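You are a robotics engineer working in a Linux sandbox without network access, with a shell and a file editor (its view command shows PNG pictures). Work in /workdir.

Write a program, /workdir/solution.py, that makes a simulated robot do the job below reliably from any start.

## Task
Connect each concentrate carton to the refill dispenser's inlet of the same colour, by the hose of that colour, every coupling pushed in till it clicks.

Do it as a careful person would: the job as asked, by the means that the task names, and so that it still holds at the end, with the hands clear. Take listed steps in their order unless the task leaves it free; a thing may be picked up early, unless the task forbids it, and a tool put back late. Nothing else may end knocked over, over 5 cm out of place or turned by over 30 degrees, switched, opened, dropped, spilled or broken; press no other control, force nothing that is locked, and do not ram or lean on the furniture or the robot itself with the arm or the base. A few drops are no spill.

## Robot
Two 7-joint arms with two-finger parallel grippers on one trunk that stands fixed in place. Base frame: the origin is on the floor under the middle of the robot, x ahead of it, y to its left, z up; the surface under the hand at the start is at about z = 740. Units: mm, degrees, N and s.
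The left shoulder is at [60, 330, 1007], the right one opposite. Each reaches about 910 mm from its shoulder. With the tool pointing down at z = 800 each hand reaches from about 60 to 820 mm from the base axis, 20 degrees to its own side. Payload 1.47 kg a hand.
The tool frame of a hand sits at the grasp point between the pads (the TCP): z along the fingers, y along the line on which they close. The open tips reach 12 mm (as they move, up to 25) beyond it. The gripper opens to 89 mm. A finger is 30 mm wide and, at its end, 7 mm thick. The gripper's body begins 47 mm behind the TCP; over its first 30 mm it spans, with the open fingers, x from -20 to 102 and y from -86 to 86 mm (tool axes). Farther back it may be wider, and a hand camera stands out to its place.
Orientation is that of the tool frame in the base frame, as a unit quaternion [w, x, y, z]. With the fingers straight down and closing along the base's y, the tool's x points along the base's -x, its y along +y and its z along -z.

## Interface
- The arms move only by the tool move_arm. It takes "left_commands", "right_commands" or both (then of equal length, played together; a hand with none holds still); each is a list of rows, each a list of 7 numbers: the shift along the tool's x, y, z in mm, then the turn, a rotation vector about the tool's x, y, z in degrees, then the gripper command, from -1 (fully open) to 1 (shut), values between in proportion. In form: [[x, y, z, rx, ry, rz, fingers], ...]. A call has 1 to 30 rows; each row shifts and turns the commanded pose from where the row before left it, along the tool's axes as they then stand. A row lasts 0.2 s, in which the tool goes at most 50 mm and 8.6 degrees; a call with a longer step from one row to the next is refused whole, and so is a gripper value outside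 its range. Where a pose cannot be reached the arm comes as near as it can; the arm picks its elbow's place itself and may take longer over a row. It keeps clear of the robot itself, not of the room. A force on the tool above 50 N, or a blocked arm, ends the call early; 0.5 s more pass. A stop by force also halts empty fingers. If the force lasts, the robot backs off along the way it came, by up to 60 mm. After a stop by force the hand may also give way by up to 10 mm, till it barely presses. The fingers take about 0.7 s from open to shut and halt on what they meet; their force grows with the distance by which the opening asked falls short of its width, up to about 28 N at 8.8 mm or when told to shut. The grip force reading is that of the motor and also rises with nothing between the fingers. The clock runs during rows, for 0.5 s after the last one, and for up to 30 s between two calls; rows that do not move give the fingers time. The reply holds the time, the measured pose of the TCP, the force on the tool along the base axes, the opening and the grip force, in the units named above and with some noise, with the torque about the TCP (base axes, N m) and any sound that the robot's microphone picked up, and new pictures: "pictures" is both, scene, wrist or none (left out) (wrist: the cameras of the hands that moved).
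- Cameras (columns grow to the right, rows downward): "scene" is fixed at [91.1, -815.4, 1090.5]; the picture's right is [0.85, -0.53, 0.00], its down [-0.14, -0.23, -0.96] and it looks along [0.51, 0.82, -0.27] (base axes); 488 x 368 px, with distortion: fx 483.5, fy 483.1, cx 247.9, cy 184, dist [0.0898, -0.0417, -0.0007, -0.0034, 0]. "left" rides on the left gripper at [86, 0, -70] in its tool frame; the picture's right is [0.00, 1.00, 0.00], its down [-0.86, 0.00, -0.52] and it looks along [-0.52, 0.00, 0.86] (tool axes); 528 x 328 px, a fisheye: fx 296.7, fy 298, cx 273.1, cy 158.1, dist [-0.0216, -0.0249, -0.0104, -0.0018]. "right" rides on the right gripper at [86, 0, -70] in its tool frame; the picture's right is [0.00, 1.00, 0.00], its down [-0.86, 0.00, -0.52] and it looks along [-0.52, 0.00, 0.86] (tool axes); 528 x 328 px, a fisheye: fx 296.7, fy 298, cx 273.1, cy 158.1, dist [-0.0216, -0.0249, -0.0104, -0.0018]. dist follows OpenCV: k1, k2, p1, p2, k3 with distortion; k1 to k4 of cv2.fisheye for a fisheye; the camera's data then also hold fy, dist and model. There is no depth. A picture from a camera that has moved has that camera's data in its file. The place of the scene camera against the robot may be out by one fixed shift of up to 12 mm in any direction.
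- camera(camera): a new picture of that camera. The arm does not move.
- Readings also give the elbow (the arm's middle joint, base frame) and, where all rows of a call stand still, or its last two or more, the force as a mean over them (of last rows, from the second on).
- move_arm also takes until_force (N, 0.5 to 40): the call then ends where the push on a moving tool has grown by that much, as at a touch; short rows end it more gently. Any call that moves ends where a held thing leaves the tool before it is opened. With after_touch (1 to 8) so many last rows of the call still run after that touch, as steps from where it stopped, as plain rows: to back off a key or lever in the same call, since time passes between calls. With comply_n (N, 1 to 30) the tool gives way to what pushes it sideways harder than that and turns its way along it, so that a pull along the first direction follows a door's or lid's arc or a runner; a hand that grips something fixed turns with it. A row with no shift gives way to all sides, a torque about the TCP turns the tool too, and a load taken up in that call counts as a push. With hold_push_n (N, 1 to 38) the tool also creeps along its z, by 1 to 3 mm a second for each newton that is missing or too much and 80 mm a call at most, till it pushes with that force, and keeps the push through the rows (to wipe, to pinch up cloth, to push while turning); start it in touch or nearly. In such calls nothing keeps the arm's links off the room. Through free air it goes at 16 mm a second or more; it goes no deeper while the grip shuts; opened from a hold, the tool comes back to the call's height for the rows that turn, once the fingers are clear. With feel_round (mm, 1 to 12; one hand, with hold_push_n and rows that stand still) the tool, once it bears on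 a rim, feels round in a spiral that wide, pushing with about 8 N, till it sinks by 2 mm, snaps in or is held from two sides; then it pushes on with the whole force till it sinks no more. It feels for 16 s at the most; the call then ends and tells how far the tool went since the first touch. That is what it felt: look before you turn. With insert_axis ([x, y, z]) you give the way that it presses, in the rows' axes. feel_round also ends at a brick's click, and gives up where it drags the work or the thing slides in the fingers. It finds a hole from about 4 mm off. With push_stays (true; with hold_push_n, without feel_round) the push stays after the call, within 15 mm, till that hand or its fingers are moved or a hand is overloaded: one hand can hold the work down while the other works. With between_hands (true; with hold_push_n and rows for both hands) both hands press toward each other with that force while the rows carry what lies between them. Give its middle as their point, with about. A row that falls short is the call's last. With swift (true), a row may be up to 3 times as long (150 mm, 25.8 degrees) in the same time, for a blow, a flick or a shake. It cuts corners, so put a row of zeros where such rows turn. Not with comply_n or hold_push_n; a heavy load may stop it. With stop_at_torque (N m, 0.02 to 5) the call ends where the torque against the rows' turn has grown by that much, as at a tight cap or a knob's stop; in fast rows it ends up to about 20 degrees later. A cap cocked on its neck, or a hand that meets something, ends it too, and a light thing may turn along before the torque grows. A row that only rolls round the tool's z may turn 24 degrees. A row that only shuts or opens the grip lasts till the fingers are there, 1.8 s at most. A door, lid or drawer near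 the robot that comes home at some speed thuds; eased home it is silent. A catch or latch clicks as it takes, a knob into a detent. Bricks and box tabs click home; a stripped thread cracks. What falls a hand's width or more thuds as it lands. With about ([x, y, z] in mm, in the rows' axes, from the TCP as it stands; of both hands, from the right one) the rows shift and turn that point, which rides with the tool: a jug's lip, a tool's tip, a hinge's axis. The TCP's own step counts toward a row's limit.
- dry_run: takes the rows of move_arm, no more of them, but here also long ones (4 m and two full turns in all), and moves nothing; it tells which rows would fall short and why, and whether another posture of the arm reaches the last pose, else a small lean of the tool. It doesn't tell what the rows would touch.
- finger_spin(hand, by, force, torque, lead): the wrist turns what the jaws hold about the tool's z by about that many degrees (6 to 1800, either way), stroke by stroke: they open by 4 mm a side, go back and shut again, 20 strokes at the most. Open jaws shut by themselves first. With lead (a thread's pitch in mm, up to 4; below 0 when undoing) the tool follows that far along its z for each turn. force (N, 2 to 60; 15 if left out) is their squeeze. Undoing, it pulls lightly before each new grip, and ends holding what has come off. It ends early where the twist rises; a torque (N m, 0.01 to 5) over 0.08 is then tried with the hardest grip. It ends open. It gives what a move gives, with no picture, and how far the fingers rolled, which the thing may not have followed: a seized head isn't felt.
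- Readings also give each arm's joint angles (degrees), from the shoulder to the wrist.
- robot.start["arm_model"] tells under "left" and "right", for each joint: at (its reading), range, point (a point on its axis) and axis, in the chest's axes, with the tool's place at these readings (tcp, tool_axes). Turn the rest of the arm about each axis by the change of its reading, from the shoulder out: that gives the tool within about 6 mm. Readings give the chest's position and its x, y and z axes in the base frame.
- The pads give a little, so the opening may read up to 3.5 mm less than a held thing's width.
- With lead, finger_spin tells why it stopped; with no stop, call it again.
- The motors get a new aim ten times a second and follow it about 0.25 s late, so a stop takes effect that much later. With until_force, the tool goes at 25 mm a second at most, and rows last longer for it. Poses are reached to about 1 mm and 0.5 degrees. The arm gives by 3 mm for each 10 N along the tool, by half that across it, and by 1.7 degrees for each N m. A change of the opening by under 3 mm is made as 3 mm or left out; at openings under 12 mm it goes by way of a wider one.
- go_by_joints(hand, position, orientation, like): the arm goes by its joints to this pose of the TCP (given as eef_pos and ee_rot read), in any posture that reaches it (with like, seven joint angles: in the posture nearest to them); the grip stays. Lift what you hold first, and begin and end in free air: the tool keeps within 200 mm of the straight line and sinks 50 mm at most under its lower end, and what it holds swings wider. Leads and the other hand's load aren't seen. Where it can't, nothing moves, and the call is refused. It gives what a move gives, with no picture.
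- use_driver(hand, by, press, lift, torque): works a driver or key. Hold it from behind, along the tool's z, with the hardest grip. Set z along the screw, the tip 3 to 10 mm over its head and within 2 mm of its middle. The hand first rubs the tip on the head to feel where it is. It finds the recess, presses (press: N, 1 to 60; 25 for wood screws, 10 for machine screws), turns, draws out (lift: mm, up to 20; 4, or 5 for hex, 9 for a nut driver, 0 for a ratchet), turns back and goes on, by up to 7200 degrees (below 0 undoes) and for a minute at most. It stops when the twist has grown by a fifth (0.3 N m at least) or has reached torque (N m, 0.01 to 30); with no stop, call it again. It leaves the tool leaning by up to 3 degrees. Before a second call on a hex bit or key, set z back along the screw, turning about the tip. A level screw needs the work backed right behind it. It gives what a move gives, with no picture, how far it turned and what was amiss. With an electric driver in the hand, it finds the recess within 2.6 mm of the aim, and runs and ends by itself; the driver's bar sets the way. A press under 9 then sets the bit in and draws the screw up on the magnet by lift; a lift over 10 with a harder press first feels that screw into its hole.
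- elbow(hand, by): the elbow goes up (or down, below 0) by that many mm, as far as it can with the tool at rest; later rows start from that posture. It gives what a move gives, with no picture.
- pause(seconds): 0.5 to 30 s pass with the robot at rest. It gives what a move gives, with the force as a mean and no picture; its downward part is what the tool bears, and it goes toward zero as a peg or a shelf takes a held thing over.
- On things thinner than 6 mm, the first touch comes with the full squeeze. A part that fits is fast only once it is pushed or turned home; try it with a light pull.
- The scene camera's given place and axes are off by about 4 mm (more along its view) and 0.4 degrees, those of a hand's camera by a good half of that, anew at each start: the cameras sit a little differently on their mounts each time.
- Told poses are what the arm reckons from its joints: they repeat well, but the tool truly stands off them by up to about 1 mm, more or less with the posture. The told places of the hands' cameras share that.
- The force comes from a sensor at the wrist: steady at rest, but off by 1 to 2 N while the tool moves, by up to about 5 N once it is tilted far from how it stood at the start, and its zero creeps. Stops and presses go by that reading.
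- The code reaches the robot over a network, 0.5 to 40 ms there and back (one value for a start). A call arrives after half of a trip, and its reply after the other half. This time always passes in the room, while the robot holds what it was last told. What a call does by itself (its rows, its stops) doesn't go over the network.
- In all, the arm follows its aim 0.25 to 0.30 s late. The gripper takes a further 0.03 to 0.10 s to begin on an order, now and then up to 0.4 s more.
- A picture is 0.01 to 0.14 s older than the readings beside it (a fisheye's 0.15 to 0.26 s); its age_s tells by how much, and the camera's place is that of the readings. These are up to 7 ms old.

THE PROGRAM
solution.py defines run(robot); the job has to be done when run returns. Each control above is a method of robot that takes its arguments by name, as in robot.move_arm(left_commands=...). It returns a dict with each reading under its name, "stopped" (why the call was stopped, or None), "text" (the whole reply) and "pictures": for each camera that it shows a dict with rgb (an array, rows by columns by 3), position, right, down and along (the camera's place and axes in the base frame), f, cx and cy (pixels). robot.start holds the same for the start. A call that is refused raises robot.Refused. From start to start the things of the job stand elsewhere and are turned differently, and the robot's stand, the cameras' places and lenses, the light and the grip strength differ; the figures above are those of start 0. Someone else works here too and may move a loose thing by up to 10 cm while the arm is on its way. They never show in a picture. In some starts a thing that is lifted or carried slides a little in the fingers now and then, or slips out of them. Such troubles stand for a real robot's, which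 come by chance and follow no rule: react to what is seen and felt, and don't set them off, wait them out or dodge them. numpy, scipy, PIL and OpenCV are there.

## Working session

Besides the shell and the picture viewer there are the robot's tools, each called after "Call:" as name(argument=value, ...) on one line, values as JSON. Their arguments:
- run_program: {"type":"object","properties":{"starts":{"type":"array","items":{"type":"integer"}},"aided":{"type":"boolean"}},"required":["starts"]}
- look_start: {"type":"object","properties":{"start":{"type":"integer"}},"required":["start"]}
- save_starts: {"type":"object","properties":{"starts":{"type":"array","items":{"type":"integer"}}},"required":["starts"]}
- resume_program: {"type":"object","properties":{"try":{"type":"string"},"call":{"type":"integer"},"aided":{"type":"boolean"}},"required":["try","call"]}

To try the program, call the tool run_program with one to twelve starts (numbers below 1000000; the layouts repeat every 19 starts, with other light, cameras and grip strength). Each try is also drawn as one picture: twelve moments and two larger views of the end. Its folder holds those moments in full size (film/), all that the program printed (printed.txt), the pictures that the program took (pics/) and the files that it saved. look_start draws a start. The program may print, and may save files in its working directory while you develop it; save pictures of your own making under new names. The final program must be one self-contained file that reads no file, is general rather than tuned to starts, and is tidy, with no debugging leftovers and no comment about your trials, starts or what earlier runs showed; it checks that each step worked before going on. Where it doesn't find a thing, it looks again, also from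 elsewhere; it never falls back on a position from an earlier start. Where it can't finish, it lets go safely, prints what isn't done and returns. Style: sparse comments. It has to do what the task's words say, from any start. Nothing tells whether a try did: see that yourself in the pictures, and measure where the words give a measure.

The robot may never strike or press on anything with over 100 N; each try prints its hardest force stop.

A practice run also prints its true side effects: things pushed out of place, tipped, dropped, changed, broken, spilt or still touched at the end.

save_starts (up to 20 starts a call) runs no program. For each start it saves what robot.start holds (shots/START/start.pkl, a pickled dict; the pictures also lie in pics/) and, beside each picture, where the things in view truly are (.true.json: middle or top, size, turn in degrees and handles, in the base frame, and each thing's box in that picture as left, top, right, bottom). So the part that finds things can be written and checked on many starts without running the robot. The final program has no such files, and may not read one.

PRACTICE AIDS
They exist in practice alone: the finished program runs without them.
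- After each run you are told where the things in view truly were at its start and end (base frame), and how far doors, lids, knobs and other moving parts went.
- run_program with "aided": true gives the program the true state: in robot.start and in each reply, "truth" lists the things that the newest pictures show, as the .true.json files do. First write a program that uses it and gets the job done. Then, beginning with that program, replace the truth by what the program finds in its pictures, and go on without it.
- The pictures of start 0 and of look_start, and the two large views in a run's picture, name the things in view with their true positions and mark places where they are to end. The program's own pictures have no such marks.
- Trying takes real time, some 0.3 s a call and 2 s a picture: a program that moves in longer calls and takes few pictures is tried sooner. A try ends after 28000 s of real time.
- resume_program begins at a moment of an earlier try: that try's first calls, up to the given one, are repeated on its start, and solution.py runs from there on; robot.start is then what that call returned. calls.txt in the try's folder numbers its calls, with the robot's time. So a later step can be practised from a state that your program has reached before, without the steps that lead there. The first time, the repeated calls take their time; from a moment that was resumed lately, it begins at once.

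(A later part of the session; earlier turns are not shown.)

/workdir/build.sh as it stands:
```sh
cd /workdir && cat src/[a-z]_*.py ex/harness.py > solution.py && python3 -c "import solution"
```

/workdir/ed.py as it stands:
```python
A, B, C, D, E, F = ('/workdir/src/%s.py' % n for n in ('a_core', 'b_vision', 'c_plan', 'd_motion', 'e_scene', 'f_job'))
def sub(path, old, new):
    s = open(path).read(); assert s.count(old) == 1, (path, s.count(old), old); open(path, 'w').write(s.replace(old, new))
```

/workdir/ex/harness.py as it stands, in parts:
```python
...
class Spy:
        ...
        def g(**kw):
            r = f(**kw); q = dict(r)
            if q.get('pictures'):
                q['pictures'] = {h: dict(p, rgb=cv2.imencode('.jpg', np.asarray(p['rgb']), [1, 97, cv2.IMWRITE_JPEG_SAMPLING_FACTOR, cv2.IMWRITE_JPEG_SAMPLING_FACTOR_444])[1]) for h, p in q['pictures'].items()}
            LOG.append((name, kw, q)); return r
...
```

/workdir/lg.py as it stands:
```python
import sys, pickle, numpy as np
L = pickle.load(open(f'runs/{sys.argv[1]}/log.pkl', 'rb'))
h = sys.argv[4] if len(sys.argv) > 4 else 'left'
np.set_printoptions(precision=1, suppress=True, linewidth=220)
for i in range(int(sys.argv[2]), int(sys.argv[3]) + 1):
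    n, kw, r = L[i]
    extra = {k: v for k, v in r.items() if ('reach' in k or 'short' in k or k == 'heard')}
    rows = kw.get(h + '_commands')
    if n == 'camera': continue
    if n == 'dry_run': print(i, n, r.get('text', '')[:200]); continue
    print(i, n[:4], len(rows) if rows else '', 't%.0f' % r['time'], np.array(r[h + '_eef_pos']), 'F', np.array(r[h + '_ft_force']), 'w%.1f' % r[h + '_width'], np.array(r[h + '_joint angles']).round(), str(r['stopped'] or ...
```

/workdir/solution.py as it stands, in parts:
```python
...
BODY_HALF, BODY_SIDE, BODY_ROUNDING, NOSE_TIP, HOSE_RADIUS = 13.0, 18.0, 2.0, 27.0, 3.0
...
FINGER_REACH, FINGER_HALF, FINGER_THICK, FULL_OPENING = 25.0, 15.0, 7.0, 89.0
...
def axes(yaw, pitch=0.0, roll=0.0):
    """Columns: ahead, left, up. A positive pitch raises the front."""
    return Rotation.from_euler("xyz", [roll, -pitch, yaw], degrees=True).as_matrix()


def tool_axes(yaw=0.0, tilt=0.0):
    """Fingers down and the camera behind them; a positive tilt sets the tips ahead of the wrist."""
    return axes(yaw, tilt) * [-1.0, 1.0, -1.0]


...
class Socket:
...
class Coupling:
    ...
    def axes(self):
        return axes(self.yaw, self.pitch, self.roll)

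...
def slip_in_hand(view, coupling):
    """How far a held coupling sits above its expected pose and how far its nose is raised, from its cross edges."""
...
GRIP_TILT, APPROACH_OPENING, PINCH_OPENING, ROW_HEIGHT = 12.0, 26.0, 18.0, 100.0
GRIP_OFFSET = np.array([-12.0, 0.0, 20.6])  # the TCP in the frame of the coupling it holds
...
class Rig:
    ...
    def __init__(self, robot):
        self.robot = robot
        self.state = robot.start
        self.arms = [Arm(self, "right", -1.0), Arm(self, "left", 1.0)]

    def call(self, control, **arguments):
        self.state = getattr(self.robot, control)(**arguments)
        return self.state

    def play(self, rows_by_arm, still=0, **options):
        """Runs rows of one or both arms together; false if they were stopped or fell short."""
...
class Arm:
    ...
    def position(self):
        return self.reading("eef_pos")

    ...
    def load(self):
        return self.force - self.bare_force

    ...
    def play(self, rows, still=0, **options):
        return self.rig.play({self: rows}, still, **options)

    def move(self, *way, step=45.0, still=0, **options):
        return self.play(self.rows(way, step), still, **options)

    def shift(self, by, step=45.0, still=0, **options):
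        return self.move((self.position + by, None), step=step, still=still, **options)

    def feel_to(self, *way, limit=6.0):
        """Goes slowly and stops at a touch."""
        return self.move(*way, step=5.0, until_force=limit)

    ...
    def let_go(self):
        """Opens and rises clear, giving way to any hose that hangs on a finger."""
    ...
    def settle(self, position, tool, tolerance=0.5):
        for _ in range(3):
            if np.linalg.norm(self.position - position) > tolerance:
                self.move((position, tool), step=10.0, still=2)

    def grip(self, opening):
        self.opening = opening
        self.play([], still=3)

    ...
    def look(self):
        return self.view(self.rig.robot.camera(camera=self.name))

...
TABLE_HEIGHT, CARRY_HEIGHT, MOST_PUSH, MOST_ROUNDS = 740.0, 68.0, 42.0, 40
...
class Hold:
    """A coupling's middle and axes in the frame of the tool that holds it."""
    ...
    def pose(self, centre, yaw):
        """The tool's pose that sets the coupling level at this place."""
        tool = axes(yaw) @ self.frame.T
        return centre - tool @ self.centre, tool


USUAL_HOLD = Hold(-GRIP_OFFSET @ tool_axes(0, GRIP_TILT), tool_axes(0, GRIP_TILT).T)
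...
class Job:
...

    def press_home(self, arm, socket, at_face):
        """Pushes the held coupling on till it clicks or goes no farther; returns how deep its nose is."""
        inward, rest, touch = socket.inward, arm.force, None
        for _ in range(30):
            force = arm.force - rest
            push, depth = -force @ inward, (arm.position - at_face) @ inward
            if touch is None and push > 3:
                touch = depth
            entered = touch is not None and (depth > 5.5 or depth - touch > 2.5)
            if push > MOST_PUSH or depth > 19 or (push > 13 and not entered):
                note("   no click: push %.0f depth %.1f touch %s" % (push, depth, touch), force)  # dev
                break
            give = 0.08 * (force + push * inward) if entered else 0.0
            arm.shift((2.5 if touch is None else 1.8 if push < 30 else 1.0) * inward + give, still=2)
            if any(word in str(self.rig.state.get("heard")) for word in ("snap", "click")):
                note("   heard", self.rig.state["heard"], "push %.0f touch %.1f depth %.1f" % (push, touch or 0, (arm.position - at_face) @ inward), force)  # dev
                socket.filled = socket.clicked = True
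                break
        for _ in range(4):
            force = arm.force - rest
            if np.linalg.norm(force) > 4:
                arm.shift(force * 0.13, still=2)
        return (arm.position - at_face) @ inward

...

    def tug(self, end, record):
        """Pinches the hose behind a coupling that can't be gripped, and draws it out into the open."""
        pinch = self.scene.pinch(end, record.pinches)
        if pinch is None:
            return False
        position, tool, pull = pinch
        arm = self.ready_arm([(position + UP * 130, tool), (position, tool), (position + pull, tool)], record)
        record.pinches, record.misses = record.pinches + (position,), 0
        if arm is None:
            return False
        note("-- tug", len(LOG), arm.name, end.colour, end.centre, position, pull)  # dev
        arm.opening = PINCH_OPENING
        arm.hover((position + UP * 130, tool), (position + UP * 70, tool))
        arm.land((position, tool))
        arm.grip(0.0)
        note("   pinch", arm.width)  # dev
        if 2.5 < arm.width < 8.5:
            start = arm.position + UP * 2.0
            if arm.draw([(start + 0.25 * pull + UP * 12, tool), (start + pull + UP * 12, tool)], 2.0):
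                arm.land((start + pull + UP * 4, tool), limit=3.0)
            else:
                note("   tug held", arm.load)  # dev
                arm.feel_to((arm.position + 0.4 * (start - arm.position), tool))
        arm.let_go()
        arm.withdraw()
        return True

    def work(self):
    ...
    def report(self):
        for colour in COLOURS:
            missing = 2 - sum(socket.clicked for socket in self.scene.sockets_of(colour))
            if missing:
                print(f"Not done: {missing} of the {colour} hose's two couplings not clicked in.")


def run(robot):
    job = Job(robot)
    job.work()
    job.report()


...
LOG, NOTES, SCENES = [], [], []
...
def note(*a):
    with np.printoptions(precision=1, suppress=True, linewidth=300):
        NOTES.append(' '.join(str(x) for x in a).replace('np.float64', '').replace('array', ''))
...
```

View /workdir/v/t.png

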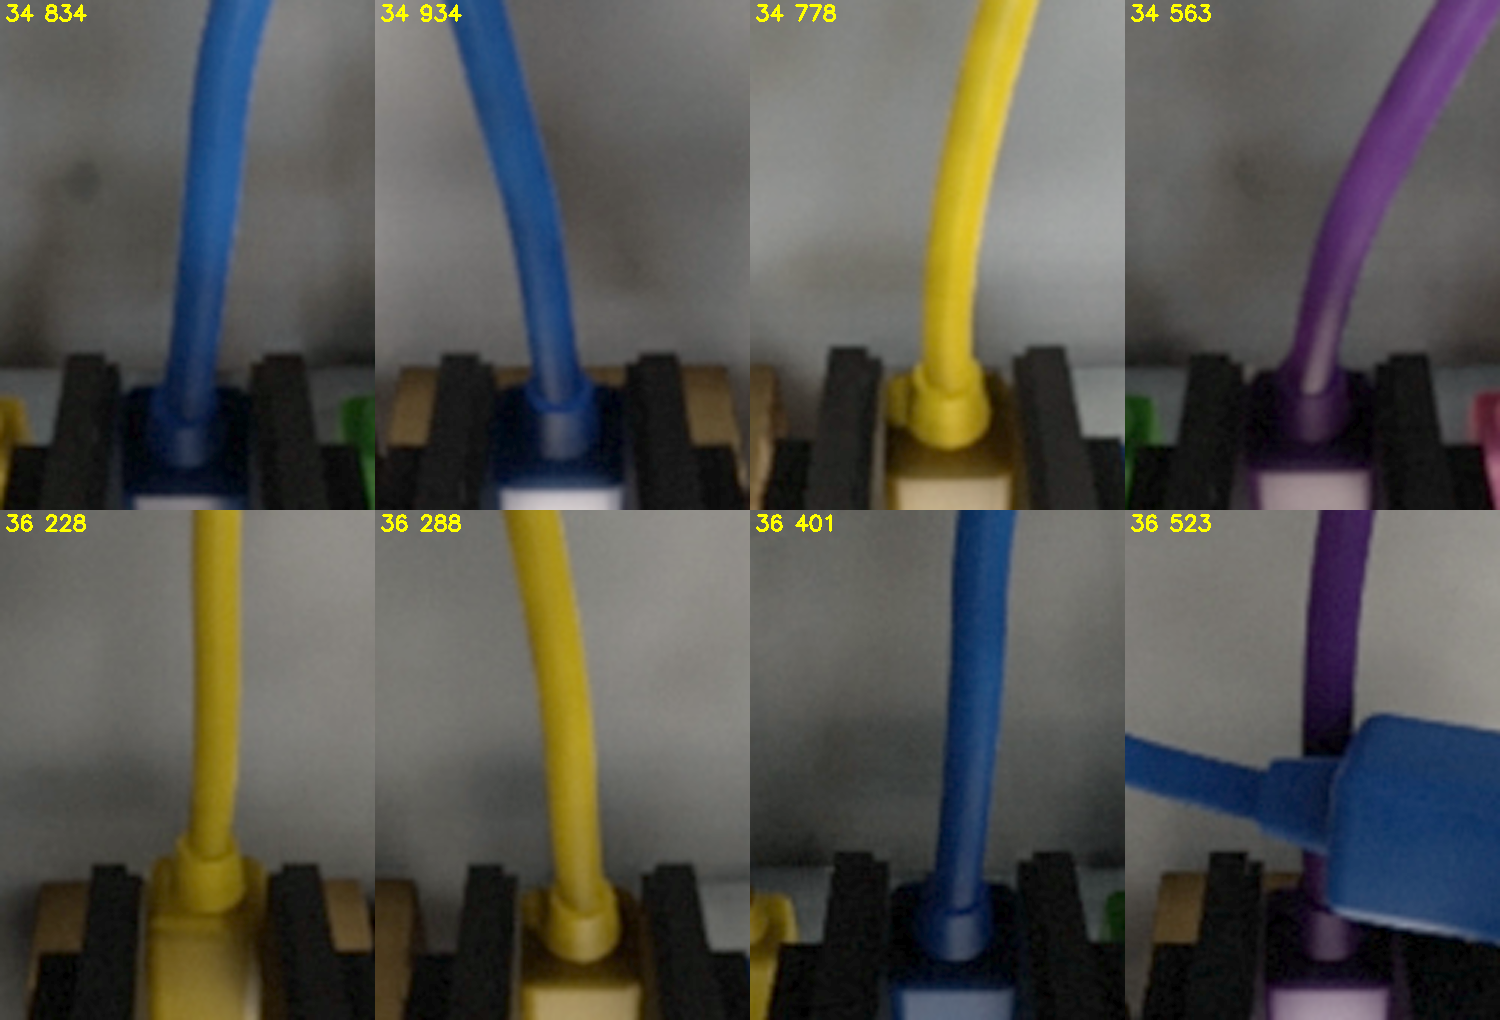

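View /workdir/v/s.png

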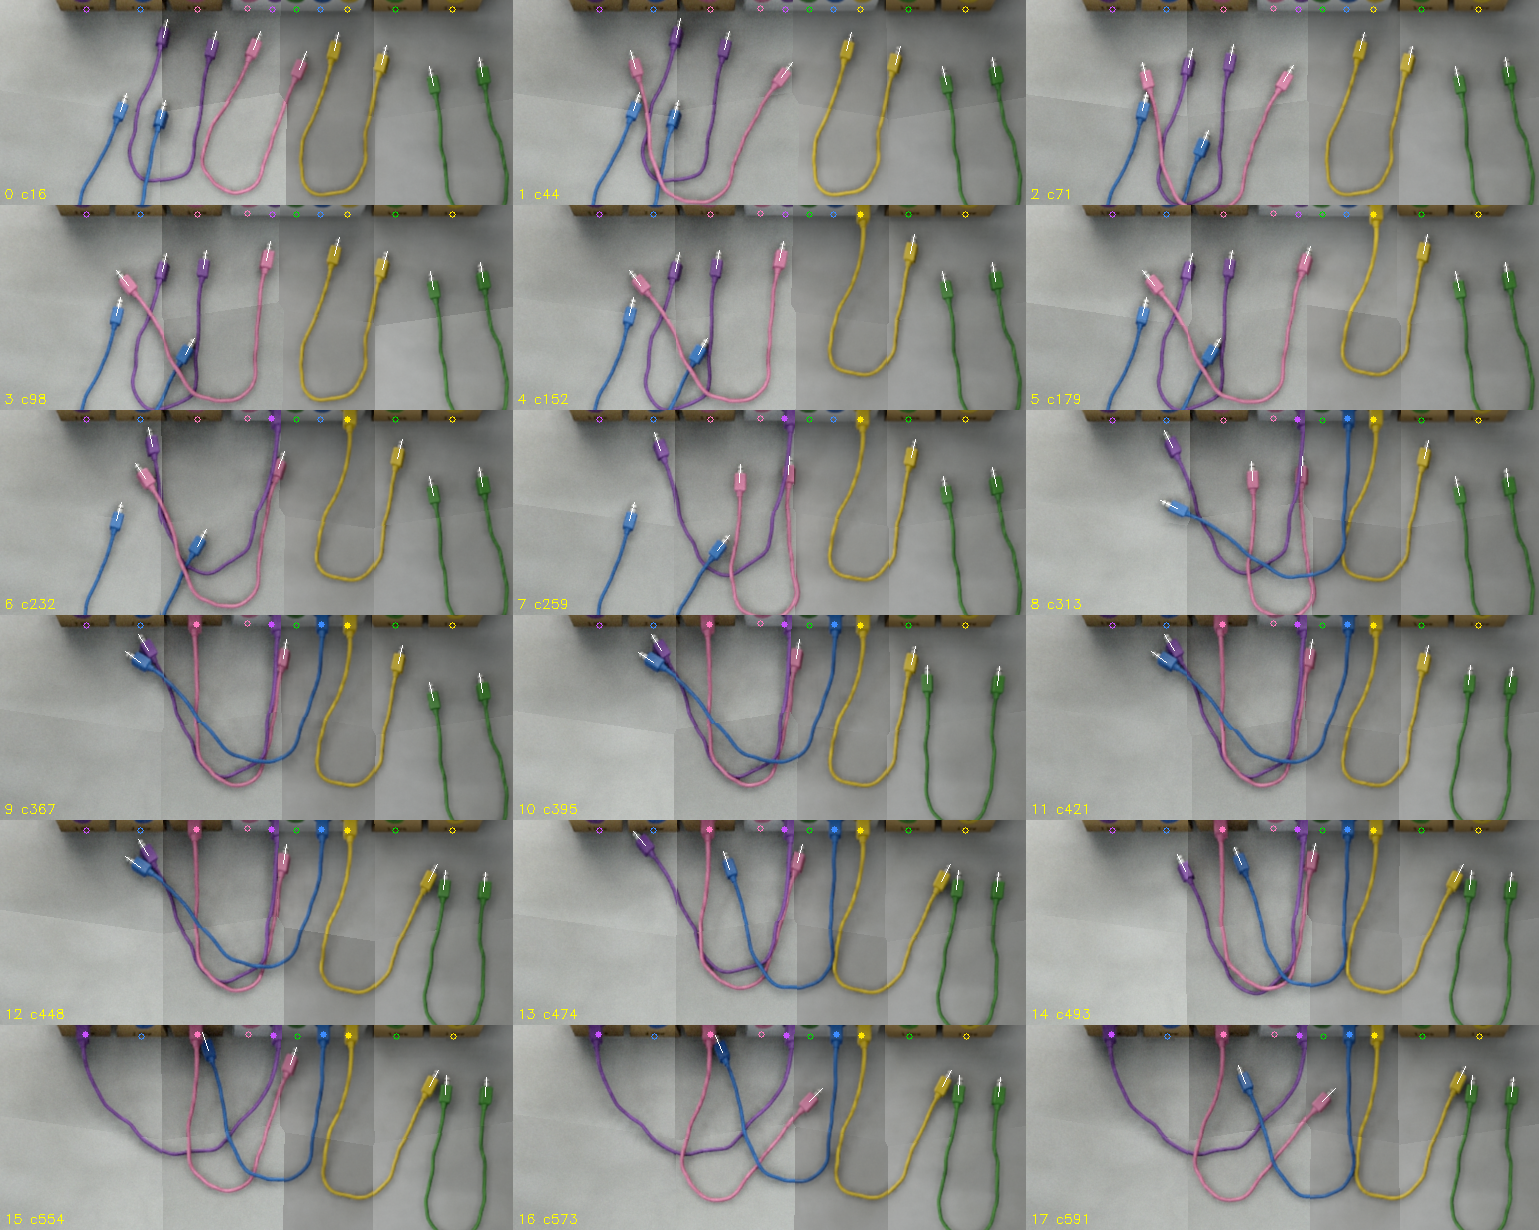

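```bash
cd /workdir; cat > e3.py <<'EOF'
from ed import *
s = open(F).read()
i, j = s.index('    def press_home(self'), s.index('    def tug(self')
s = s[:i] + '''    def press_home(self, arm, socket, at_face, inside=False):
        """Pushes the held coupling on till it clicks or goes no farther; returns how deep its nose is."""
        inward, rest, touch = socket.inward, arm.force, None
        for _ in range(36):
            force = arm.force - rest
            push, depth = -force @ inward, (arm.position - at_face) @ inward
            if touch is None and push > 3:
                touch = depth
            inside = inside or touch is not None and (depth > 5.5 or depth - touch > 2.5)
            if self.rig.clicked or push > MOST_PUSH or depth > 19 or (push > 13 and not inside):
                note("   heard snap" if self.rig.clicked else "   no click:", "push %.0f touch %.1f depth %.1f" % (most, touch or 0, depth), force)  # dev
                break
            most = push  # dev
            give = 0.08 * (force + push * inward) * inside
            arm.shift((2.5 if touch is None else 1.8 if push < 30 else 1.0) * inward + give, still=2)
        for _ in range(4):
            force = arm.force - rest
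            if np.linalg.norm(force) > 4:
                arm.shift(force * 0.15, still=2)
        return (arm.position - at_face) @ inward

    def line_up(self, arm, hold, socket, gap, aside=0.0):
        """Brings the held nose to a gap before the socket; returns where the tool is at no gap, or None."""
        at_face, tool = hold.pose(socket.centre + axes(socket.yaw) @ [-NOSE_TIP, aside, 0.0], socket.yaw)
        before = at_face - gap * socket.inward
        if not arm.feel_to((np.r_[before[:2] - 3.0 * socket.inward[:2], arm.position[2]], tool), (before, tool), limit=8.0):
            arm.shift(-6.0 * socket.inward)
            return None
        arm.play([], still=2)
        arm.settle(before, tool)
        return at_face if arm.width > 15 else None

    def check_hold(self, arm, hold, socket):
        """The hold as the camera sees it; as that can't tell back from down, a slipped nose is also touched on the disc."""
        held = Coupling(socket.colour, arm.position + arm.tool @ hold.centre, socket.yaw)
        rise, pitch = slip_in_hand(arm.look(), held)
        note("   in hand", hold.centre - USUAL_HOLD.centre, rise, pitch)  # dev
        if abs(rise) < 2.0 and abs(pitch) < 10 or arm.width < 15:
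            return hold
        slipped = Hold(hold.centre + rise * hold.frame[:, 2], hold.frame @ axes(0, pitch - 2.5 if abs(pitch) >= 10 else 0))
        at_disc = self.line_up(arm, slipped, socket, 8.0, aside=9.5)
        if at_disc is not None:
            if not arm.move((at_disc + 16.0 * socket.inward, None), step=1.2, until_force=3.0):
                back = (arm.position - at_disc) @ socket.inward - 1.0
                note("   probe back %.1f" % back, arm.load)  # dev
                slipped.centre += hold.frame @ [-back, 0.0, 0.55 * back] * (abs(back) > 1.5)
            arm.shift(-8.0 * socket.inward, step=10.0)
        return slipped

    def plug_in(self, arm, hold, socket):
        """Brings the held coupling into its socket; true if it is left there."""
        inward, self.rig.clicked = socket.inward, False
        self.line_up(arm, hold, socket, 7.0)
        checked = self.check_hold(arm, hold, socket)
        for hold, search in ((checked, 0), (checked, 4), (hold, 7)):
            lined = not search and np.linalg.norm(arm.position + arm.tool @ hold.centre - socket.centre + (NOSE_TIP + 7.0) * inward) < 0.8
            at_face = arm.position + 7.0 * inward if lined else self.line_up(arm, hold, socket, 7.0)
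            if at_face is None:
                continue
            if search:
                arm.shift(5.0 * inward)
                arm.play([], still=5, hold_push_n=8, feel_round=search, insert_axis=(arm.tool.T @ inward).tolist())
                note("   felt", arm.position - at_face, self.rig.state.get("heard"))  # dev
                arm.shift(-1.0 * inward, still=3)
            depth = self.press_home(arm, socket, at_face)
            if self.rig.clicked or depth > 7:
                socket.filled = self.rig.clicked or self.finish_seating(arm, socket)
                socket.clicked = self.rig.clicked
                return socket.filled
            arm.feel_to((arm.position - (depth + 7.0) * inward, None), limit=20.0)
        return False

    def finish_seating(self, arm, socket):
        """Takes a half-seated coupling anew in line with the hole, by its body or from behind; false if it fell out."""
        nose_at_face = socket.centre - NOSE_TIP * socket.inward
        by_body = USUAL_HOLD.pose(nose_at_face, socket.yaw)
        by_tail = nose_at_face + axes(socket.yaw) @ [-BODY_HALF - FINGER_HALF, 0.0, GRIP_OFFSET[2] - 3.0], tool_axes(socket.yaw)
        for (at_face, tool), depth, least_width in ((by_body, 5.0, 15.0), (by_tail, 1.0, 3.0), (by_body, 4.0, 15.0)):
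            arm.grip(APPROACH_OPENING)
            arm.settle(at_face + depth * socket.inward, tool, 0.8)
            arm.grip(0.0)
            note("   regrip", arm.width)  # dev
            if arm.width < least_width:
                return False
            self.press_home(arm, socket, at_face, inside=True)
            if self.rig.clicked:
                break
        return True

''' + s[j:]
open(F, 'w').write(s)
sub(F, '''        inward, rest, touch = socket.inward, arm.force, None
''', '''        inward, rest, touch = socket.inward, arm.force, None
        most = 0  # dev
''')
sub(F, '''            lined = not search and np.linalg.norm(arm.position + arm.tool @ hold.centre - socket.centre + (NOSE_TIP + 7.0) * inward) < 0.8
            at_face = arm.position + 7.0 * inward if lined else self.line_up(arm, hold, socket, 7.0)
''', '''            at_face = self.line_up(arm, hold, socket, 7.0)
''')
sub(F, '''        if not arm.feel_to((np.r_[before[:2] - 3.0 * socket.inward[:2], arm.position[2]], tool), (before, tool), limit=8.0):
            arm.shift(-6.0 * socket.inward)
            return None
        arm.play([], still=2)
        arm.settle(before, tool)
''', '''        if np.linalg.norm(arm.position - before) > 1.0:
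            if not arm.feel_to((np.r_[before[:2] - 3.0 * socket.inward[:2], arm.position[2]], tool), (before, tool), limit=8.0):
                arm.shift(-6.0 * socket.inward)
                return None
            arm.play([], still=2)
            arm.settle(before, tool)
''')
sub(D, '''        self.state = robot.start
''', '''        self.state, self.clicked = robot.start, False
''')
sub(D, '''        self.state = getattr(self.robot, control)(**arguments)
''', '''        self.state = getattr(self.robot, control)(**arguments)
        self.clicked |= any(sound in str(self.state.get("heard")) for sound in ("snap", "click"))
''')
EOF
python3 e3.py; sh build.sh; python3 -c "import solution"
# test program: resume with the coupling half seated, push from behind only
python3 - <<'EOF'
s=open('/workdir/solution.py').read()
s=s.replace("((by_body, 5.0, 15.0), (by_tail, 1.0, 3.0), (by_body, 4.0, 15.0))","((by_tail, 1.0, 3.0), (by_body, 4.0, 15.0))")
s=s.replace("    job.work()\n    job.report()","    arm=job.rig.arms[1]; arm.opening=0.0\n    k=Socket('blue',np.array([549.5,-45.1,779.9]))\n    note(job.finish_seating(arm,k),job.rig.clicked); arm.look(); arm.let_go()\n    print('\\n'.join(NOTES))")
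open('/workdir/solution.py','w').write(s)
EOF
sed -n '860,875p' runs/016_start34/calls.txt | cut -c1-120; python3 - <<'EOF'
import pickle
L=pickle.load(open('/workdir/runs/016_start34/log.pkl','rb'));print(L[887][2]['time'])
EOF
grep -n " 205[0-9]" runs/016_start34/calls.txt | cut -c1-120
```

```text
860 2025.7 s move_arm
861 2026.8 s move_arm
862 2028.0 s move_arm
863 2029.1 s move_arm
864 2030.3 s move_arm
865 2031.5 s move_arm
866 2032.6 s move_arm
867 2033.8 s move_arm
868 2034.9 s move_arm
869 2036.1 s move_arm
870 2037.3 s move_arm
871 2038.4 s move_arm
872 2039.6 s move_arm
873 2040.7 s move_arm
874 2041.9 s move_arm
875 2043.1 s move_arm
2057.0
881:881 2050.0 s move_arm
882:882 2051.2 s move_arm
883:883 2052.4 s move_arm
884:884 2053.5 s move_arm
885:885 2054.7 s move_arm
886:886 2055.8 s move_arm
887:887 2057.0 s move_arm
888:888 2058.8 s move_arm
889:889 2059.8 s move_arm
```

```bash
cd /workdir; grep -A3 "^-- 270" runs/016_start36/notes.txt | head -2; python3 lg.py 016_start36 340 346 right | cut -c1-75; sed -n '341,344p' runs/016_start36/calls.txt
```

```text
-- 270 right yellow [ 566.8 -119.9  751.1] 29 plug [ 635. -137.  780.]
   socket yellow [ 647. -137.  780.] (([ 651.1, -135.7,  780. ]), (-0.5), 1.0)
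340 move 3 t667 [ 631.8 -136.5  805.6] F [-24.9   3.1  -3.9] w18.0 [ 147.  
341 move 3 t668 [ 631.7 -136.5  805.5] F [-20.7   3.4  -5. ] w18.0 [ 147.  
342 move 3 t670 [ 631.5 -136.5  805.3] F [-15.    4.8  -5.6] w18.0 [ 147.  
343 move 3 t671 [ 631.4 -136.5  805. ] F [-10.2   5.2  -6.7] w18.0 [ 146.  
344 move 3 t672 [ 631.4 -136.5  805. ] F [ 0.3 -0.3  0.2] w26.0 [ 146.  -59
345 move 3 t673 [ 631.9 -138.5  806.7] F [-0.4 -0.5  0. ] w26.0 [ 146.  -58
346 move 3 t675 [ 631.5 -136.2  806.4] F [ 0.5  2.2 -0.1] w18.0 [ 146.  -58
341 668.3 s move_arm
342 669.5 s move_arm
343 670.6 s move_arm
344 672.4 s move_arm
```

```bash
cd /workdir; sed -i "s/arm=job.rig.arms\[1\]/arm=job.rig.arms[0]/; s/Socket('blue',np.array(\[549.5,-45.1,779.9\]))/Socket('yellow',np.array([651.1,-135.7,780.0]))/" solution.py; grep -n "k=Socket" solution.py
```

```text
1533:    k=Socket('yellow',np.array([651.1,-135.7,780.0]))
```

Call:
resume_program(try="016_start36", call=343, aided=true)

```text
start 36: the program ran to its end; ended at 733 s after 50 calls; force stops 0; side effects: none; picture: runs/017_start36/film.png
truly, at the start (base frame, mm): purple hose middle [413.0, 197.0, 744.0]; purple hose coupling middle [552.0, 148.0, 749.0], turned -126.0 degrees; purple hose coupling middle [492.0, 85.0, 750.0], turned -126.0 degrees; blue hose middle [429.0, 231.0, 749.0]; blue hose coupling middle [549.0, 296.0, 749.0], turned -79.0 degrees; blue hose coupling middle [568.0, 239.0, 750.0], turned -71.0 degrees; pink hose middle [458.0, 58.0, 744.0]; pink hose coupling middle [592.0, 97.0, 749.0], turned -93.0 degrees; pink hose coupling middle [595.0, 16.0, 749.0], turned -91.0 degrees; green hose middle [437.0, -222.0, 745.0]; green hose coupling middle [505.0, -348.0, 749.0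], turned -137.0 degrees; green hose coupling middle [558.0, -290.0, 750.0], turned -137.0 degrees; yellow hose middle [451.0, -228.0, 748.0]; yellow hose coupling middle [586.0, -180.0, 749.0], turned -55.0 degrees; yellow hose coupling middle [530.0, -110.0, 750.0], turned -48.0 degrees
truly, at the end (base frame, mm): purple hose middle [413.0, 197.0, 744.0]; purple hose coupling middle [552.0, 148.0, 749.0], turned -126.0 degrees; purple hose coupling middle [492.0, 85.0, 750.0], turned -126.0 degrees; blue hose middle [429.0, 231.0, 749.0]; blue hose coupling middle [549.0, 296.0, 749.0], turned -79.0 degrees; blue hose coupling middle [568.0, 239.0, 750.0], turned -71.0 degrees; pink hose middle [458.0, 58.0, 744.0]; pink hose coupling middle [592.0, 97.0, 749.0], turned -93.0 degrees; pink hose coupling middle [595.0, 16.0, 749.0], turned -91.0 degrees; green hose middle [507.0, -137.0, 759.0]; green hose coupling middle [639.0, -215.0, 780.0], turned -90.0 degrees; green hose coupling middle [639.0, -55.0, 780.0], turned -89.0 degrees; yellow hose middle [507.0, -221.0, 759.0]; yellow hose coupling middle [639.0, -304.0, 780.0], turned -91.0 degrees; yellow hose coupling middle [639.0, -135.0, 779.0], turned -90.0 degrees; whitener carton middle [734.0, -215.0, 790.0], turned -90.0 degrees
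   regrip 9.5
   no click: push 39 touch 1.3 depth 5.5 [-42.6  -3.7   2.9]
   regrip 19.2
   heard snap push 33 touch 3.5 depth 10.8 [-26.8  -2.3   1.8]
True True
```

```bash
cd /workdir; python3 - <<'EOF'
import pickle,numpy as np
np.set_printoptions(precision=2,suppress=True)
L=pickle.load(open('runs/017_start36/log.pkl','rb'))
for i,(n,kw,r) in enumerate(L):
    if n!='camera' and i%2==0: print(i,np.array(r['right_eef_pos']),np.array(r['right_ft_force']),np.array(r['right_wrist_torque']),r['right_width'],r.get('heard',''))
L=pickle.load(open('runs/016_start36/log.pkl','rb'))
for i in list(range(306,340,3))+list(range(349,368,2)):
    r=L[i][2];print(i,np.array(r['right_eef_pos']),np.array(r['right_ft_force']),np.array(r['right_wrist_torque']),r['right_width'],r.get('heard',''))
EOF
```

```text
0 [ 631.4 -136.2  804.9] [-10.2   5.2  -6.7] [0.18 0.45 0.12] 18.0 
2 [ 605.1 -140.7  802.4] [ 0.1 -0.4  0.1] [0.09 0.05 0.01] 26.0 
4 [ 597.4 -135.5  798.1] [-0.4  1.  -0.6] [0.1  0.02 0.1 ] 9.5 
6 [ 597.5 -135.5  796.8] [-8.5 -1.2  0. ] [ 0.07  0.13 -0.01] 9.5 
8 [ 597.6 -135.5  796.8] [-16.1  -1.9   1.9] [ 0.07  0.21 -0.04] 9.5 
10 [ 598.2 -135.4  796. ] [-22.6  -2.4   2.5] [ 0.05  0.36 -0.05] 9.5 
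12 [ 598.6 -135.   795.5] [-28.   -3.5   2.8] [ 0.    0.47 -0.08] 9.5 
14 [ 599.  -134.6  795.2] [-32.8  -2.7   2.6] [-0.01  0.6  -0.05] 9.5 
16 [ 599.4 -134.5  795.2] [-35.4  -2.2   1.9] [-0.02  0.65 -0.03] 9.5 
18 [ 601.2 -134.2  795.1] [-35.1  -2.3   1.4] [ 0.    0.7  -0.03] 10.0 
20 [ 601.4 -134.1  795.2] [-39.5  -2.5   1.4] [ 0.03  0.77 -0.03] 10.0 
22 [ 601.6 -134.   795.2] [-42.9  -3.5   2.6] [ 0.02  0.81 -0.06] 10.0 
24 [ 602.1 -136.3  797.4] [-20.3   1.   -1.2] [0.12 0.41 0.08] 10.5 
26 [ 602.  -137.   798.4] [-10.1   1.9  -1.7] [0.07 0.27 0.12] 10.5 
28 [ 621.9 -138.7  804.1] [ 0.2 -0.2 -0.2] [0.06 0.05 0.02] 26.0 
30 [ 615.6 -135.8  800.6] [-0.5 -2.   0. ] [0.1  0.02 0.  ] 19.2 
32 [ 615.8 -135.5  800.7] [-9.6 -3.9  2.9] [ 0.02  0.07 -0.11] 18.8 
34 [ 616.  -135.3  800.8] [-16.8  -5.2   5.2] [ 0.01  0.16 -0.14] 18.8 
36 [ 617.  -134.9  800.7] [-23.5  -6.    5.6] [-0.04  0.3  -0.19] 18.5 
38 [ 617.2 -135.   800.8] [-27.1  -6.3   5.4] [-0.04  0.39 -0.2 ] 18.5 
40 [ 618.5 -134.9  801. ] [-32.9  -6.2   5.9] [-0.11  0.55 -0.21] 18.5 
42 [ 622.9 -135.   800.9] [-26.4  -3.5   1.5] [-0.02  0.61 -0.17] 18.0 snap
44 [ 622.8 -135.2  800.8] [-11.3   1.4  -3.5] [ 0.06  0.55 -0.06] 18.0 
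46 [ 622.7 -135.2  800.7] [-7.3  1.3 -3. ] [ 0.07  0.47 -0.01] 18.0 
48 [ 622.7 -135.1  800.8] [ 0.  -0.1 -0.9] [0.05 0.02 0.01] 26.0 
50 [ 610.4 -138.2  881.8] [ 0.  -0.1 -0.4] [0.04 0.02 0.01] 88.8 
306 [ 605.3 -135.4  800.4] [ 0.2 -0.1 -0.5] [0.03 0.04 0.02] 18.0 
309 [ 605.6 -135.9  800.1] [ 0.2 -0.2 -0.3] [0.04 0.05 0.01] 18.0 
312 [ 618.3 -136.3  805.4] [-0.1 -0.1 -0.3] [0.03 0.04 0.  ] 18.0 
315 [ 618.6 -136.2  805.7] [-12.8  -3.5   4. ] [-0.02  0.17 -0.08] 18.0 
318 [ 619.1 -136.2  805.8] [-21.1  -4.1   4.9] [-0.09  0.38 -0.13] 18.0 
321 [ 619.5 -136.1  806.2] [-30.6  -5.8   6.5] [-0.09  0.54 -0.15] 18.0 
324 [ 620.  -136.1  806.3] [-34.9  -4.8   4.5] [-0.08  0.61 -0.14] 18.0 
327 [ 621.  -136.2  806.1] [-37.9  -4.7   3.9] [-0.06  0.77 -0.11] 18.0 
330 [ 623.2 -136.1  805.8] [-38.7  -2.6   2.4] [-0.05  0.79 -0.08] 18.0 
333 [ 625.8 -136.3  805.8] [-38.7  -2.4   0.9] [ 0.04  0.82 -0.03] 18.0 
336 [ 628.4 -136.   805.7] [-39.   -1.7  -0.7] [ 0.04  0.77 -0.02] 18.0 
339 [ 632.  -136.4  805.8] [-38.2  -1.3  -1. ] [0.   0.87 0.  ] 18.0 
349 [ 617.8 -135.7  799.9] [ 0.4  0.6 -0.8] [0.05 0.03 0.05] 18.5 
351 [ 618.  -135.4  800.1] [-10.   -2.9   2.6] [ 0.02  0.09 -0.06] 18.5 
353 [ 618.7 -135.1  800.3] [-16.3  -3.5   3.2] [ 0.01  0.13 -0.08] 18.0 
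355 [ 619.3 -134.9  800.2] [-22.5  -4.9   5.6] [-0.05  0.19 -0.15] 18.0 
357 [ 619.7 -135.   800.5] [-27.6  -4.5   5.6] [-0.04  0.29 -0.14] 18.0 
359 [ 620.4 -135.1  800.4] [-31.7  -4.7   5.3] [-0.02  0.4  -0.13] 18.0 
361 [ 620.9 -135.   800.5] [-33.5  -4.6   4.4] [-0.06  0.51 -0.14] 18.0 
363 [ 624.6 -135.   800.3] [-29.   -1.3   1. ] [ 0.02  0.36 -0.14] 18.0 snap
365 [ 624.5 -135.3  800. ] [-12.5   3.4  -4.7] [0.09 0.34 0.1 ] 18.0 
367 [ 624.4 -135.3  799.9] [-8.7  3.3 -4.2] [0.12 0.29 0.13] 18.0 
```

```bash
cd /workdir; cat > t25.py <<'EOF'
import pickle,numpy as np,glob,sys
for d in sorted(glob.glob('runs/01[256]_*/log.pkl')) if len(sys.argv)<2 else [f'runs/{a}/log.pkl' for a in sys.argv[1:]]:
    L=pickle.load(open(d,'rb'));out=[];g=[]
    for i,(n,kw,r) in enumerate(L):
        if 'snap' in str(r.get('heard')):
            h='left' if 'left_commands' in kw else 'right';f=np.array(L[i-1][2][h+'_ft_force']);g.append(r[h+'_grasp_force'])
            out.append('%s%.0f/%.0f'%(h[0],-f[0],np.hypot(f[1],f[2])))
    print(d[5:-8],'grip %.0f'%np.median(g) if g else '',' '.join(out))
EOF
python3 t25.py
```

```text
012_start0 grip 28 l25/8 r18/6 r29/8 r20/6 r32/9 r25/7 l24/6 r25/7 l20/7 r36/4
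012_start7 grip 28 l23/6 r21/6 l17/4 r21/8 r19/4 r23/6 l20/6 l17/5
015_start1 grip 28 l21/6 r28/7 r36/1 l36/6 r17/5 l30/8 l25/9 l24/8 l24/7 r18/3
015_start2 grip 28 l21/7 r20/8 r25/8 r22/6 r23/7 r27/8 l28/9 l36/7 l21/5 l18/6
015_start3 grip 28 l30/4 r20/6 l23/5 l18/6 l18/6 l18/5 r23/7 r22/7 r28/6 l22/6
015_start4 grip 28 r25/7 r36/6 l23/8 l21/7 r28/8 r24/6 l25/7 r29/9 r25/6
015_start5 grip 28 l15/3 l19/5 r29/8 l34/6 r18/6 r18/6 r30/7 l21/8 l20/7 l19/6
015_start7 grip 28 l19/6 r20/7 r22/6 r20/6 r24/8 l25/9 l24/7 l19/6 l15/5 r18/5
016_start10 grip 28 r18/5 l19/7 r21/8 r20/6 r25/6 r23/7 l20/10 l32/10 l21/7 l33/7
016_start12 grip 28 r20/6 r20/6 r30/7 l25/8 l28/5 r31/9 l34/4 r28/8 r26/8 r20/6
016_start32 grip 28 r22/7 l26/8 l19/5 l22/6 r26/8 r21/6 r16/5 l31/7 l30/9 l24/6
016_start34 grip 28 l21/7 l22/7 l25/7 r28/8 r17/5 l26/8 r26/9 r22/8 l24/8 l20/7
016_start36 grip 28 r28/6 r26/8 r34/3 r25/2 l25/7 l29/6 l36/4 l28/8 r24/8 l18/7
```

```bash
cd /workdir; cat > e4.py <<'EOF'
from ed import *
s = open(F).read()
i, j = s.index('    def finish_seating(self'), s.index('    def tug(self')
s = s[:i] + '''    def finish_seating(self, arm, socket):
        """Grips a half-seated coupling anew, in line with the hole, and pushes again; false if it has fallen out."""
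        at_face, tool = USUAL_HOLD.pose(socket.centre - NOSE_TIP * socket.inward, socket.yaw)
        for depth in (5.0, 3.0, 4.0):
            if not self.rig.clicked:
                arm.grip(APPROACH_OPENING)
                arm.settle(at_face + depth * socket.inward, tool, 0.8)
                arm.grip(0.0)
                note("   regrip", arm.width)  # dev
                if arm.width < 15:
                    return False
                self.press_home(arm, socket, at_face, inside=True)
        return True

''' + s[j:]
open(F, 'w').write(s)
sub(F, 'socket.filled = self.rig.clicked or self.finish_seating(arm, socket)', 'socket.filled = self.finish_seating(arm, socket)')
sub(F, '(depth > 5.5 or depth - touch > 2.5)', '(depth > 4.0 or depth - touch > 2.5)')
sub(F, '''            give = 0.08 * (force + push * inward) * inside
            arm.shift((2.5 if touch is None else 1.8 if push < 30 else 1.0) * inward + give, still=2)
''', '''            give = 0.24 * (force + push * inward) * inside
            arm.shift((2.5 if touch is None else 1.8 if push < 25 else 1.1) * inward + give, still=2)
''')
EOF
python3 e4.py; sh build.sh; python3 -c "import solution"
```

```text
(no output)
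```

Call:
run_program(starts=[6,27,9,11], aided=true)

```text
start 6: the program ran to its end; ended at 1489 s after 772 calls; force stops 0; side effects: none; picture: runs/018_start6/film.png
truly, at the start (base frame, mm): purple hose middle [334.0, 28.0, 747.0]; purple hose coupling middle [457.0, 108.0, 749.0], turned -72.0 degrees; purple hose coupling middle [471.0, 25.0, 750.0], turned -73.0 degrees; blue hose middle [282.0, 187.0, 744.0]; blue hose coupling middle [390.0, 277.0, 749.0], turned -67.0 degrees; blue hose coupling middle [422.0, 204.0, 749.0], turned -67.0 degrees; pink hose middle [353.0, -28.0, 744.0]; pink hose coupling middle [501.0, -36.0, 749.0], turned -108.0 degrees; pink hose coupling middle [461.0, -104.0, 749.0], turned -104.0 degrees; green hose middle [312.0, -418.0, 744.0]; green hose coupling middle [451.0, -395.0, 749.0], turned -64.0 degrees; green hose coupling middle [417.0, -323.0, 749.0], turned -64.0 degrees; yellow hose middle [365.0, -274.0, 744.0]; yellow hose coupling middle [509.0, -300.0, 749.0], turned -77.0 degrees; yellow hose coupling middle [490.0, -222.0, 749.0], turned -77.0 degrees; hand wash carton middle [632.0, 55.0, 790.0], turned -90.0 degrees
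truly, at the end (base frame, mm): purple hose middle [425.0, 92.0, 763.0]; purple hose coupling middle [539.0, 249.0, 780.0], turned -88.0 degrees; purple hose coupling middle [539.0, -65.0, 780.0], turned -92.0 degrees; blue hose middle [422.0, -1.0, 767.0]; blue hose coupling middle [538.0, 149.0, 780.0], turned -90.0 degrees; blue hose coupling middle [539.0, -145.0, 781.0], turned -90.0 degrees; pink hose middle [406.0, 20.0, 757.0]; pink hose coupling middle [539.0, 56.0, 780.0], turned -91.0 degrees; pink hose coupling middle [539.0, -25.0, 779.0], turned -90.0 degrees; green hose middle [407.0, -184.0, 761.0]; green hose coupling middle [539.0, -265.0, 780.0], turned -90.0 degrees; green hose coupling middle [539.0, -105.0, 780.0], turned -90.0 degrees; yellow hose middle [409.0, -257.0, 759.0]; yellow hose coupling middle [539.0, -355.0, 779.0], turned -90.0 degrees; yellow hose coupling middle [539.0, -186.0, 780.0], turned -89.0 degrees; sweeper wheel middle [540.0, 582.0, 770.0], turned -90.0 degrees

start 27: the program ran to its end; ended at 1947 s after 1005 calls; force stops 0; side effects: none; picture: runs/018_start27/film.png
truly, at the start (base frame, mm): purple hose middle [293.0, 211.0, 745.0]; purple hose coupling middle [435.0, 217.0, 749.0], turned -105.0 degrees; purple hose coupling middle [409.0, 126.0, 749.0], turned -111.0 degrees; blue hose middle [280.0, 247.0, 748.0]; blue hose coupling middle [326.0, 395.0, 750.0], turned -31.0 degrees; blue hose coupling middle [417.0, 294.0, 750.0], turned -54.0 degrees; pink hose middle [341.0, -1.0, 747.0]; pink hose coupling middle [471.0, 66.0, 749.0], turned -77.0 degrees; pink hose coupling middle [473.0, -10.0, 749.0], turned -76.0 degrees; green hose middle [319.0, -298.0, 744.0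]; green hose coupling middle [458.0, -269.0, 749.0], turned -62.0 degrees; green hose coupling middle [420.0, -199.0, 749.0], turned -62.0 degrees; yellow hose middle [301.0, -108.0, 746.0]; yellow hose coupling middle [441.0, -149.0, 749.0], turned -93.0 degrees; yellow hose coupling middle [431.0, -88.0, 750.0], turned -99.0 degrees; hand wash carton middle [632.0, 155.0, 790.0], turned -90.0 degrees
truly, at the end (base frame, mm): purple hose middle [424.0, 189.0, 762.0]; purple hose coupling middle [539.0, 339.0, 780.0], turned -88.0 degrees; purple hose coupling middle [539.0, 36.0, 780.0], turned -92.0 degrees; blue hose middle [422.0, 105.0, 761.0]; blue hose coupling middle [539.0, 245.0, 780.0], turned -89.0 degrees; blue hose coupling middle [539.0, -44.0, 780.0], turned -92.0 degrees; pink hose middle [408.0, 87.0, 761.0]; pink hose coupling middle [539.0, 155.0, 780.0], turned -88.0 degrees; pink hose coupling middle [538.0, 75.0, 780.0], turned -89.0 degrees; green hose middle [406.0, -84.0, 762.0]; green hose coupling middle [538.0, -165.0, 780.0], turned -90.0 degrees; green hose coupling middle [539.0, -5.0, 780.0], turned -89.0 degrees; yellow hose middle [407.0, -170.0, 759.0]; yellow hose coupling middle [538.0, -258.0, 780.0], turned -94.0 degrees; yellow hose coupling middle [539.0, -85.0, 780.0], turned -89.0 degrees; bleach carton middle [633.0, 339.0, 790.0], turned -90.0 degrees

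start 9: the program ran to its end; ended at 1413 s after 739 calls; force stops 0; side effects: none; picture: runs/018_start9/film.png
truly, at the start (base frame, mm): purple hose middle [386.0, 104.0, 744.0]; purple hose coupling middle [527.0, 114.0, 749.0], turned -102.0 degrees; purple hose coupling middle [510.0, 36.0, 749.0], turned -102.0 degrees; blue hose middle [448.0, 155.0, 747.0]; blue hose coupling middle [555.0, 221.0, 749.0], turned -58.0 degrees; blue hose coupling middle [597.0, 153.0, 749.0], turned -58.0 degrees; pink hose middle [458.0, -49.0, 744.0]; pink hose coupling middle [593.0, -6.0, 749.0], turned -89.0 degrees; pink hose coupling middle [594.0, -86.0, 749.0], turned -89.0 degrees; green hose middle [367.0, -203.0, 744.0]; green hose coupling middle [484.0, -282.0, 749.0], turned -108.0 degrees; green hose coupling middle [508.0, -206.0, 749.0], turned -108.0 degrees; yellow hose middle [468.0, -246.0, 750.0]; yellow hose coupling middle [598.0, -206.0, 749.0], turned -60.0 degrees; yellow hose coupling middle [558.0, -136.0, 749.0], turned -60.0 degrees; floor cleaner carton middle [732.0, 145.0, 790.0], turned -90.0 degrees
truly, at the end (base frame, mm): purple hose middle [522.0, 86.0, 764.0]; purple hose coupling middle [638.0, 235.0, 780.0], turned -88.0 degrees; purple hose coupling middle [639.0, -64.0, 780.0], turned -92.0 degrees; blue hose middle [523.0, 15.0, 771.0]; blue hose coupling middle [639.0, 145.0, 780.0], turned -88.0 degrees; blue hose coupling middle [638.0, -144.0, 780.0], turned -92.0 degrees; pink hose middle [506.0, 7.0, 759.0]; pink hose coupling middle [639.0, 55.0, 780.0], turned -90.0 degrees; pink hose coupling middle [638.0, -25.0, 780.0], turned -90.0 degrees; green hose middle [507.0, -185.0, 758.0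]; green hose coupling middle [639.0, -264.0, 780.0], turned -90.0 degrees; green hose coupling middle [639.0, -105.0, 780.0], turned -90.0 degrees; yellow hose middle [508.0, -277.0, 763.0]; yellow hose coupling middle [639.0, -355.0, 780.0], turned -90.0 degrees; yellow hose coupling middle [639.0, -185.0, 780.0], turned -89.0 degrees; sweeper wheel middle [640.0, 582.0, 770.0], turned -90.0 degrees

start 11: the program ran to its end; ended at 1667 s after 854 calls; force stops 0; side effects: none; picture: runs/018_start11/film.png
truly, at the start (base frame, mm): purple hose middle [392.0, 60.0, 744.0]; purple hose coupling middle [504.0, 146.0, 749.0], turned -69.0 degrees; purple hose coupling middle [533.0, 71.0, 749.0], turned -69.0 degrees; blue hose middle [367.0, 321.0, 744.0]; blue hose coupling middle [505.0, 293.0, 749.0], turned -118.0 degrees; blue hose coupling middle [468.0, 222.0, 749.0], turned -118.0 degrees; pink hose middle [477.0, 66.0, 752.0]; pink hose coupling middle [607.0, 45.0, 749.0], turned -108.0 degrees; pink hose coupling middle [582.0, -31.0, 749.0], turned -108.0 degrees; green hose middle [450.0, -347.0, 744.0]; green hose coupling middle [589.0, -322.0, 749.0], turned -63.0 degrees; green hose coupling middle [553.0, -250.0, 749.0], turned -63.0 degrees; yellow hose middle [451.0, -165.0, 744.0]; yellow hose coupling middle [591.0, -177.0, 749.0], turned -78.0 degrees; yellow hose coupling middle [575.0, -98.0, 749.0], turned -78.0 degrees
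truly, at the end (base frame, mm): purple hose middle [523.0, 136.0, 761.0]; purple hose coupling middle [639.0, 285.0, 780.0], turned -88.0 degrees; purple hose coupling middle [639.0, -14.0, 780.0], turned -92.0 degrees; blue hose middle [522.0, 51.0, 759.0]; blue hose coupling middle [639.0, 195.0, 781.0], turned -90.0 degrees; blue hose coupling middle [639.0, -94.0, 780.0], turned -92.0 degrees; pink hose middle [510.0, 81.0, 766.0]; pink hose coupling middle [639.0, 105.0, 780.0], turned -90.0 degrees; pink hose coupling middle [639.0, 25.0, 780.0], turned -90.0 degrees; green hose middle [506.0, -134.0, 762.0]; green hose coupling middle [639.0, -215.0, 780.0], turned -90.0 degrees; green hose coupling middle [639.0, -55.0, 780.0], turned -89.0 degrees; yellow hose middle [507.0, -219.0, 759.0]; yellow hose coupling middle [638.0, -310.0, 780.0], turned -93.0 degrees; yellow hose coupling middle [639.0, -135.0, 780.0], turned -89.0 degrees; sweeper wheel middle [641.0, 632.0, 770.0], turned -90.0 degrees
```

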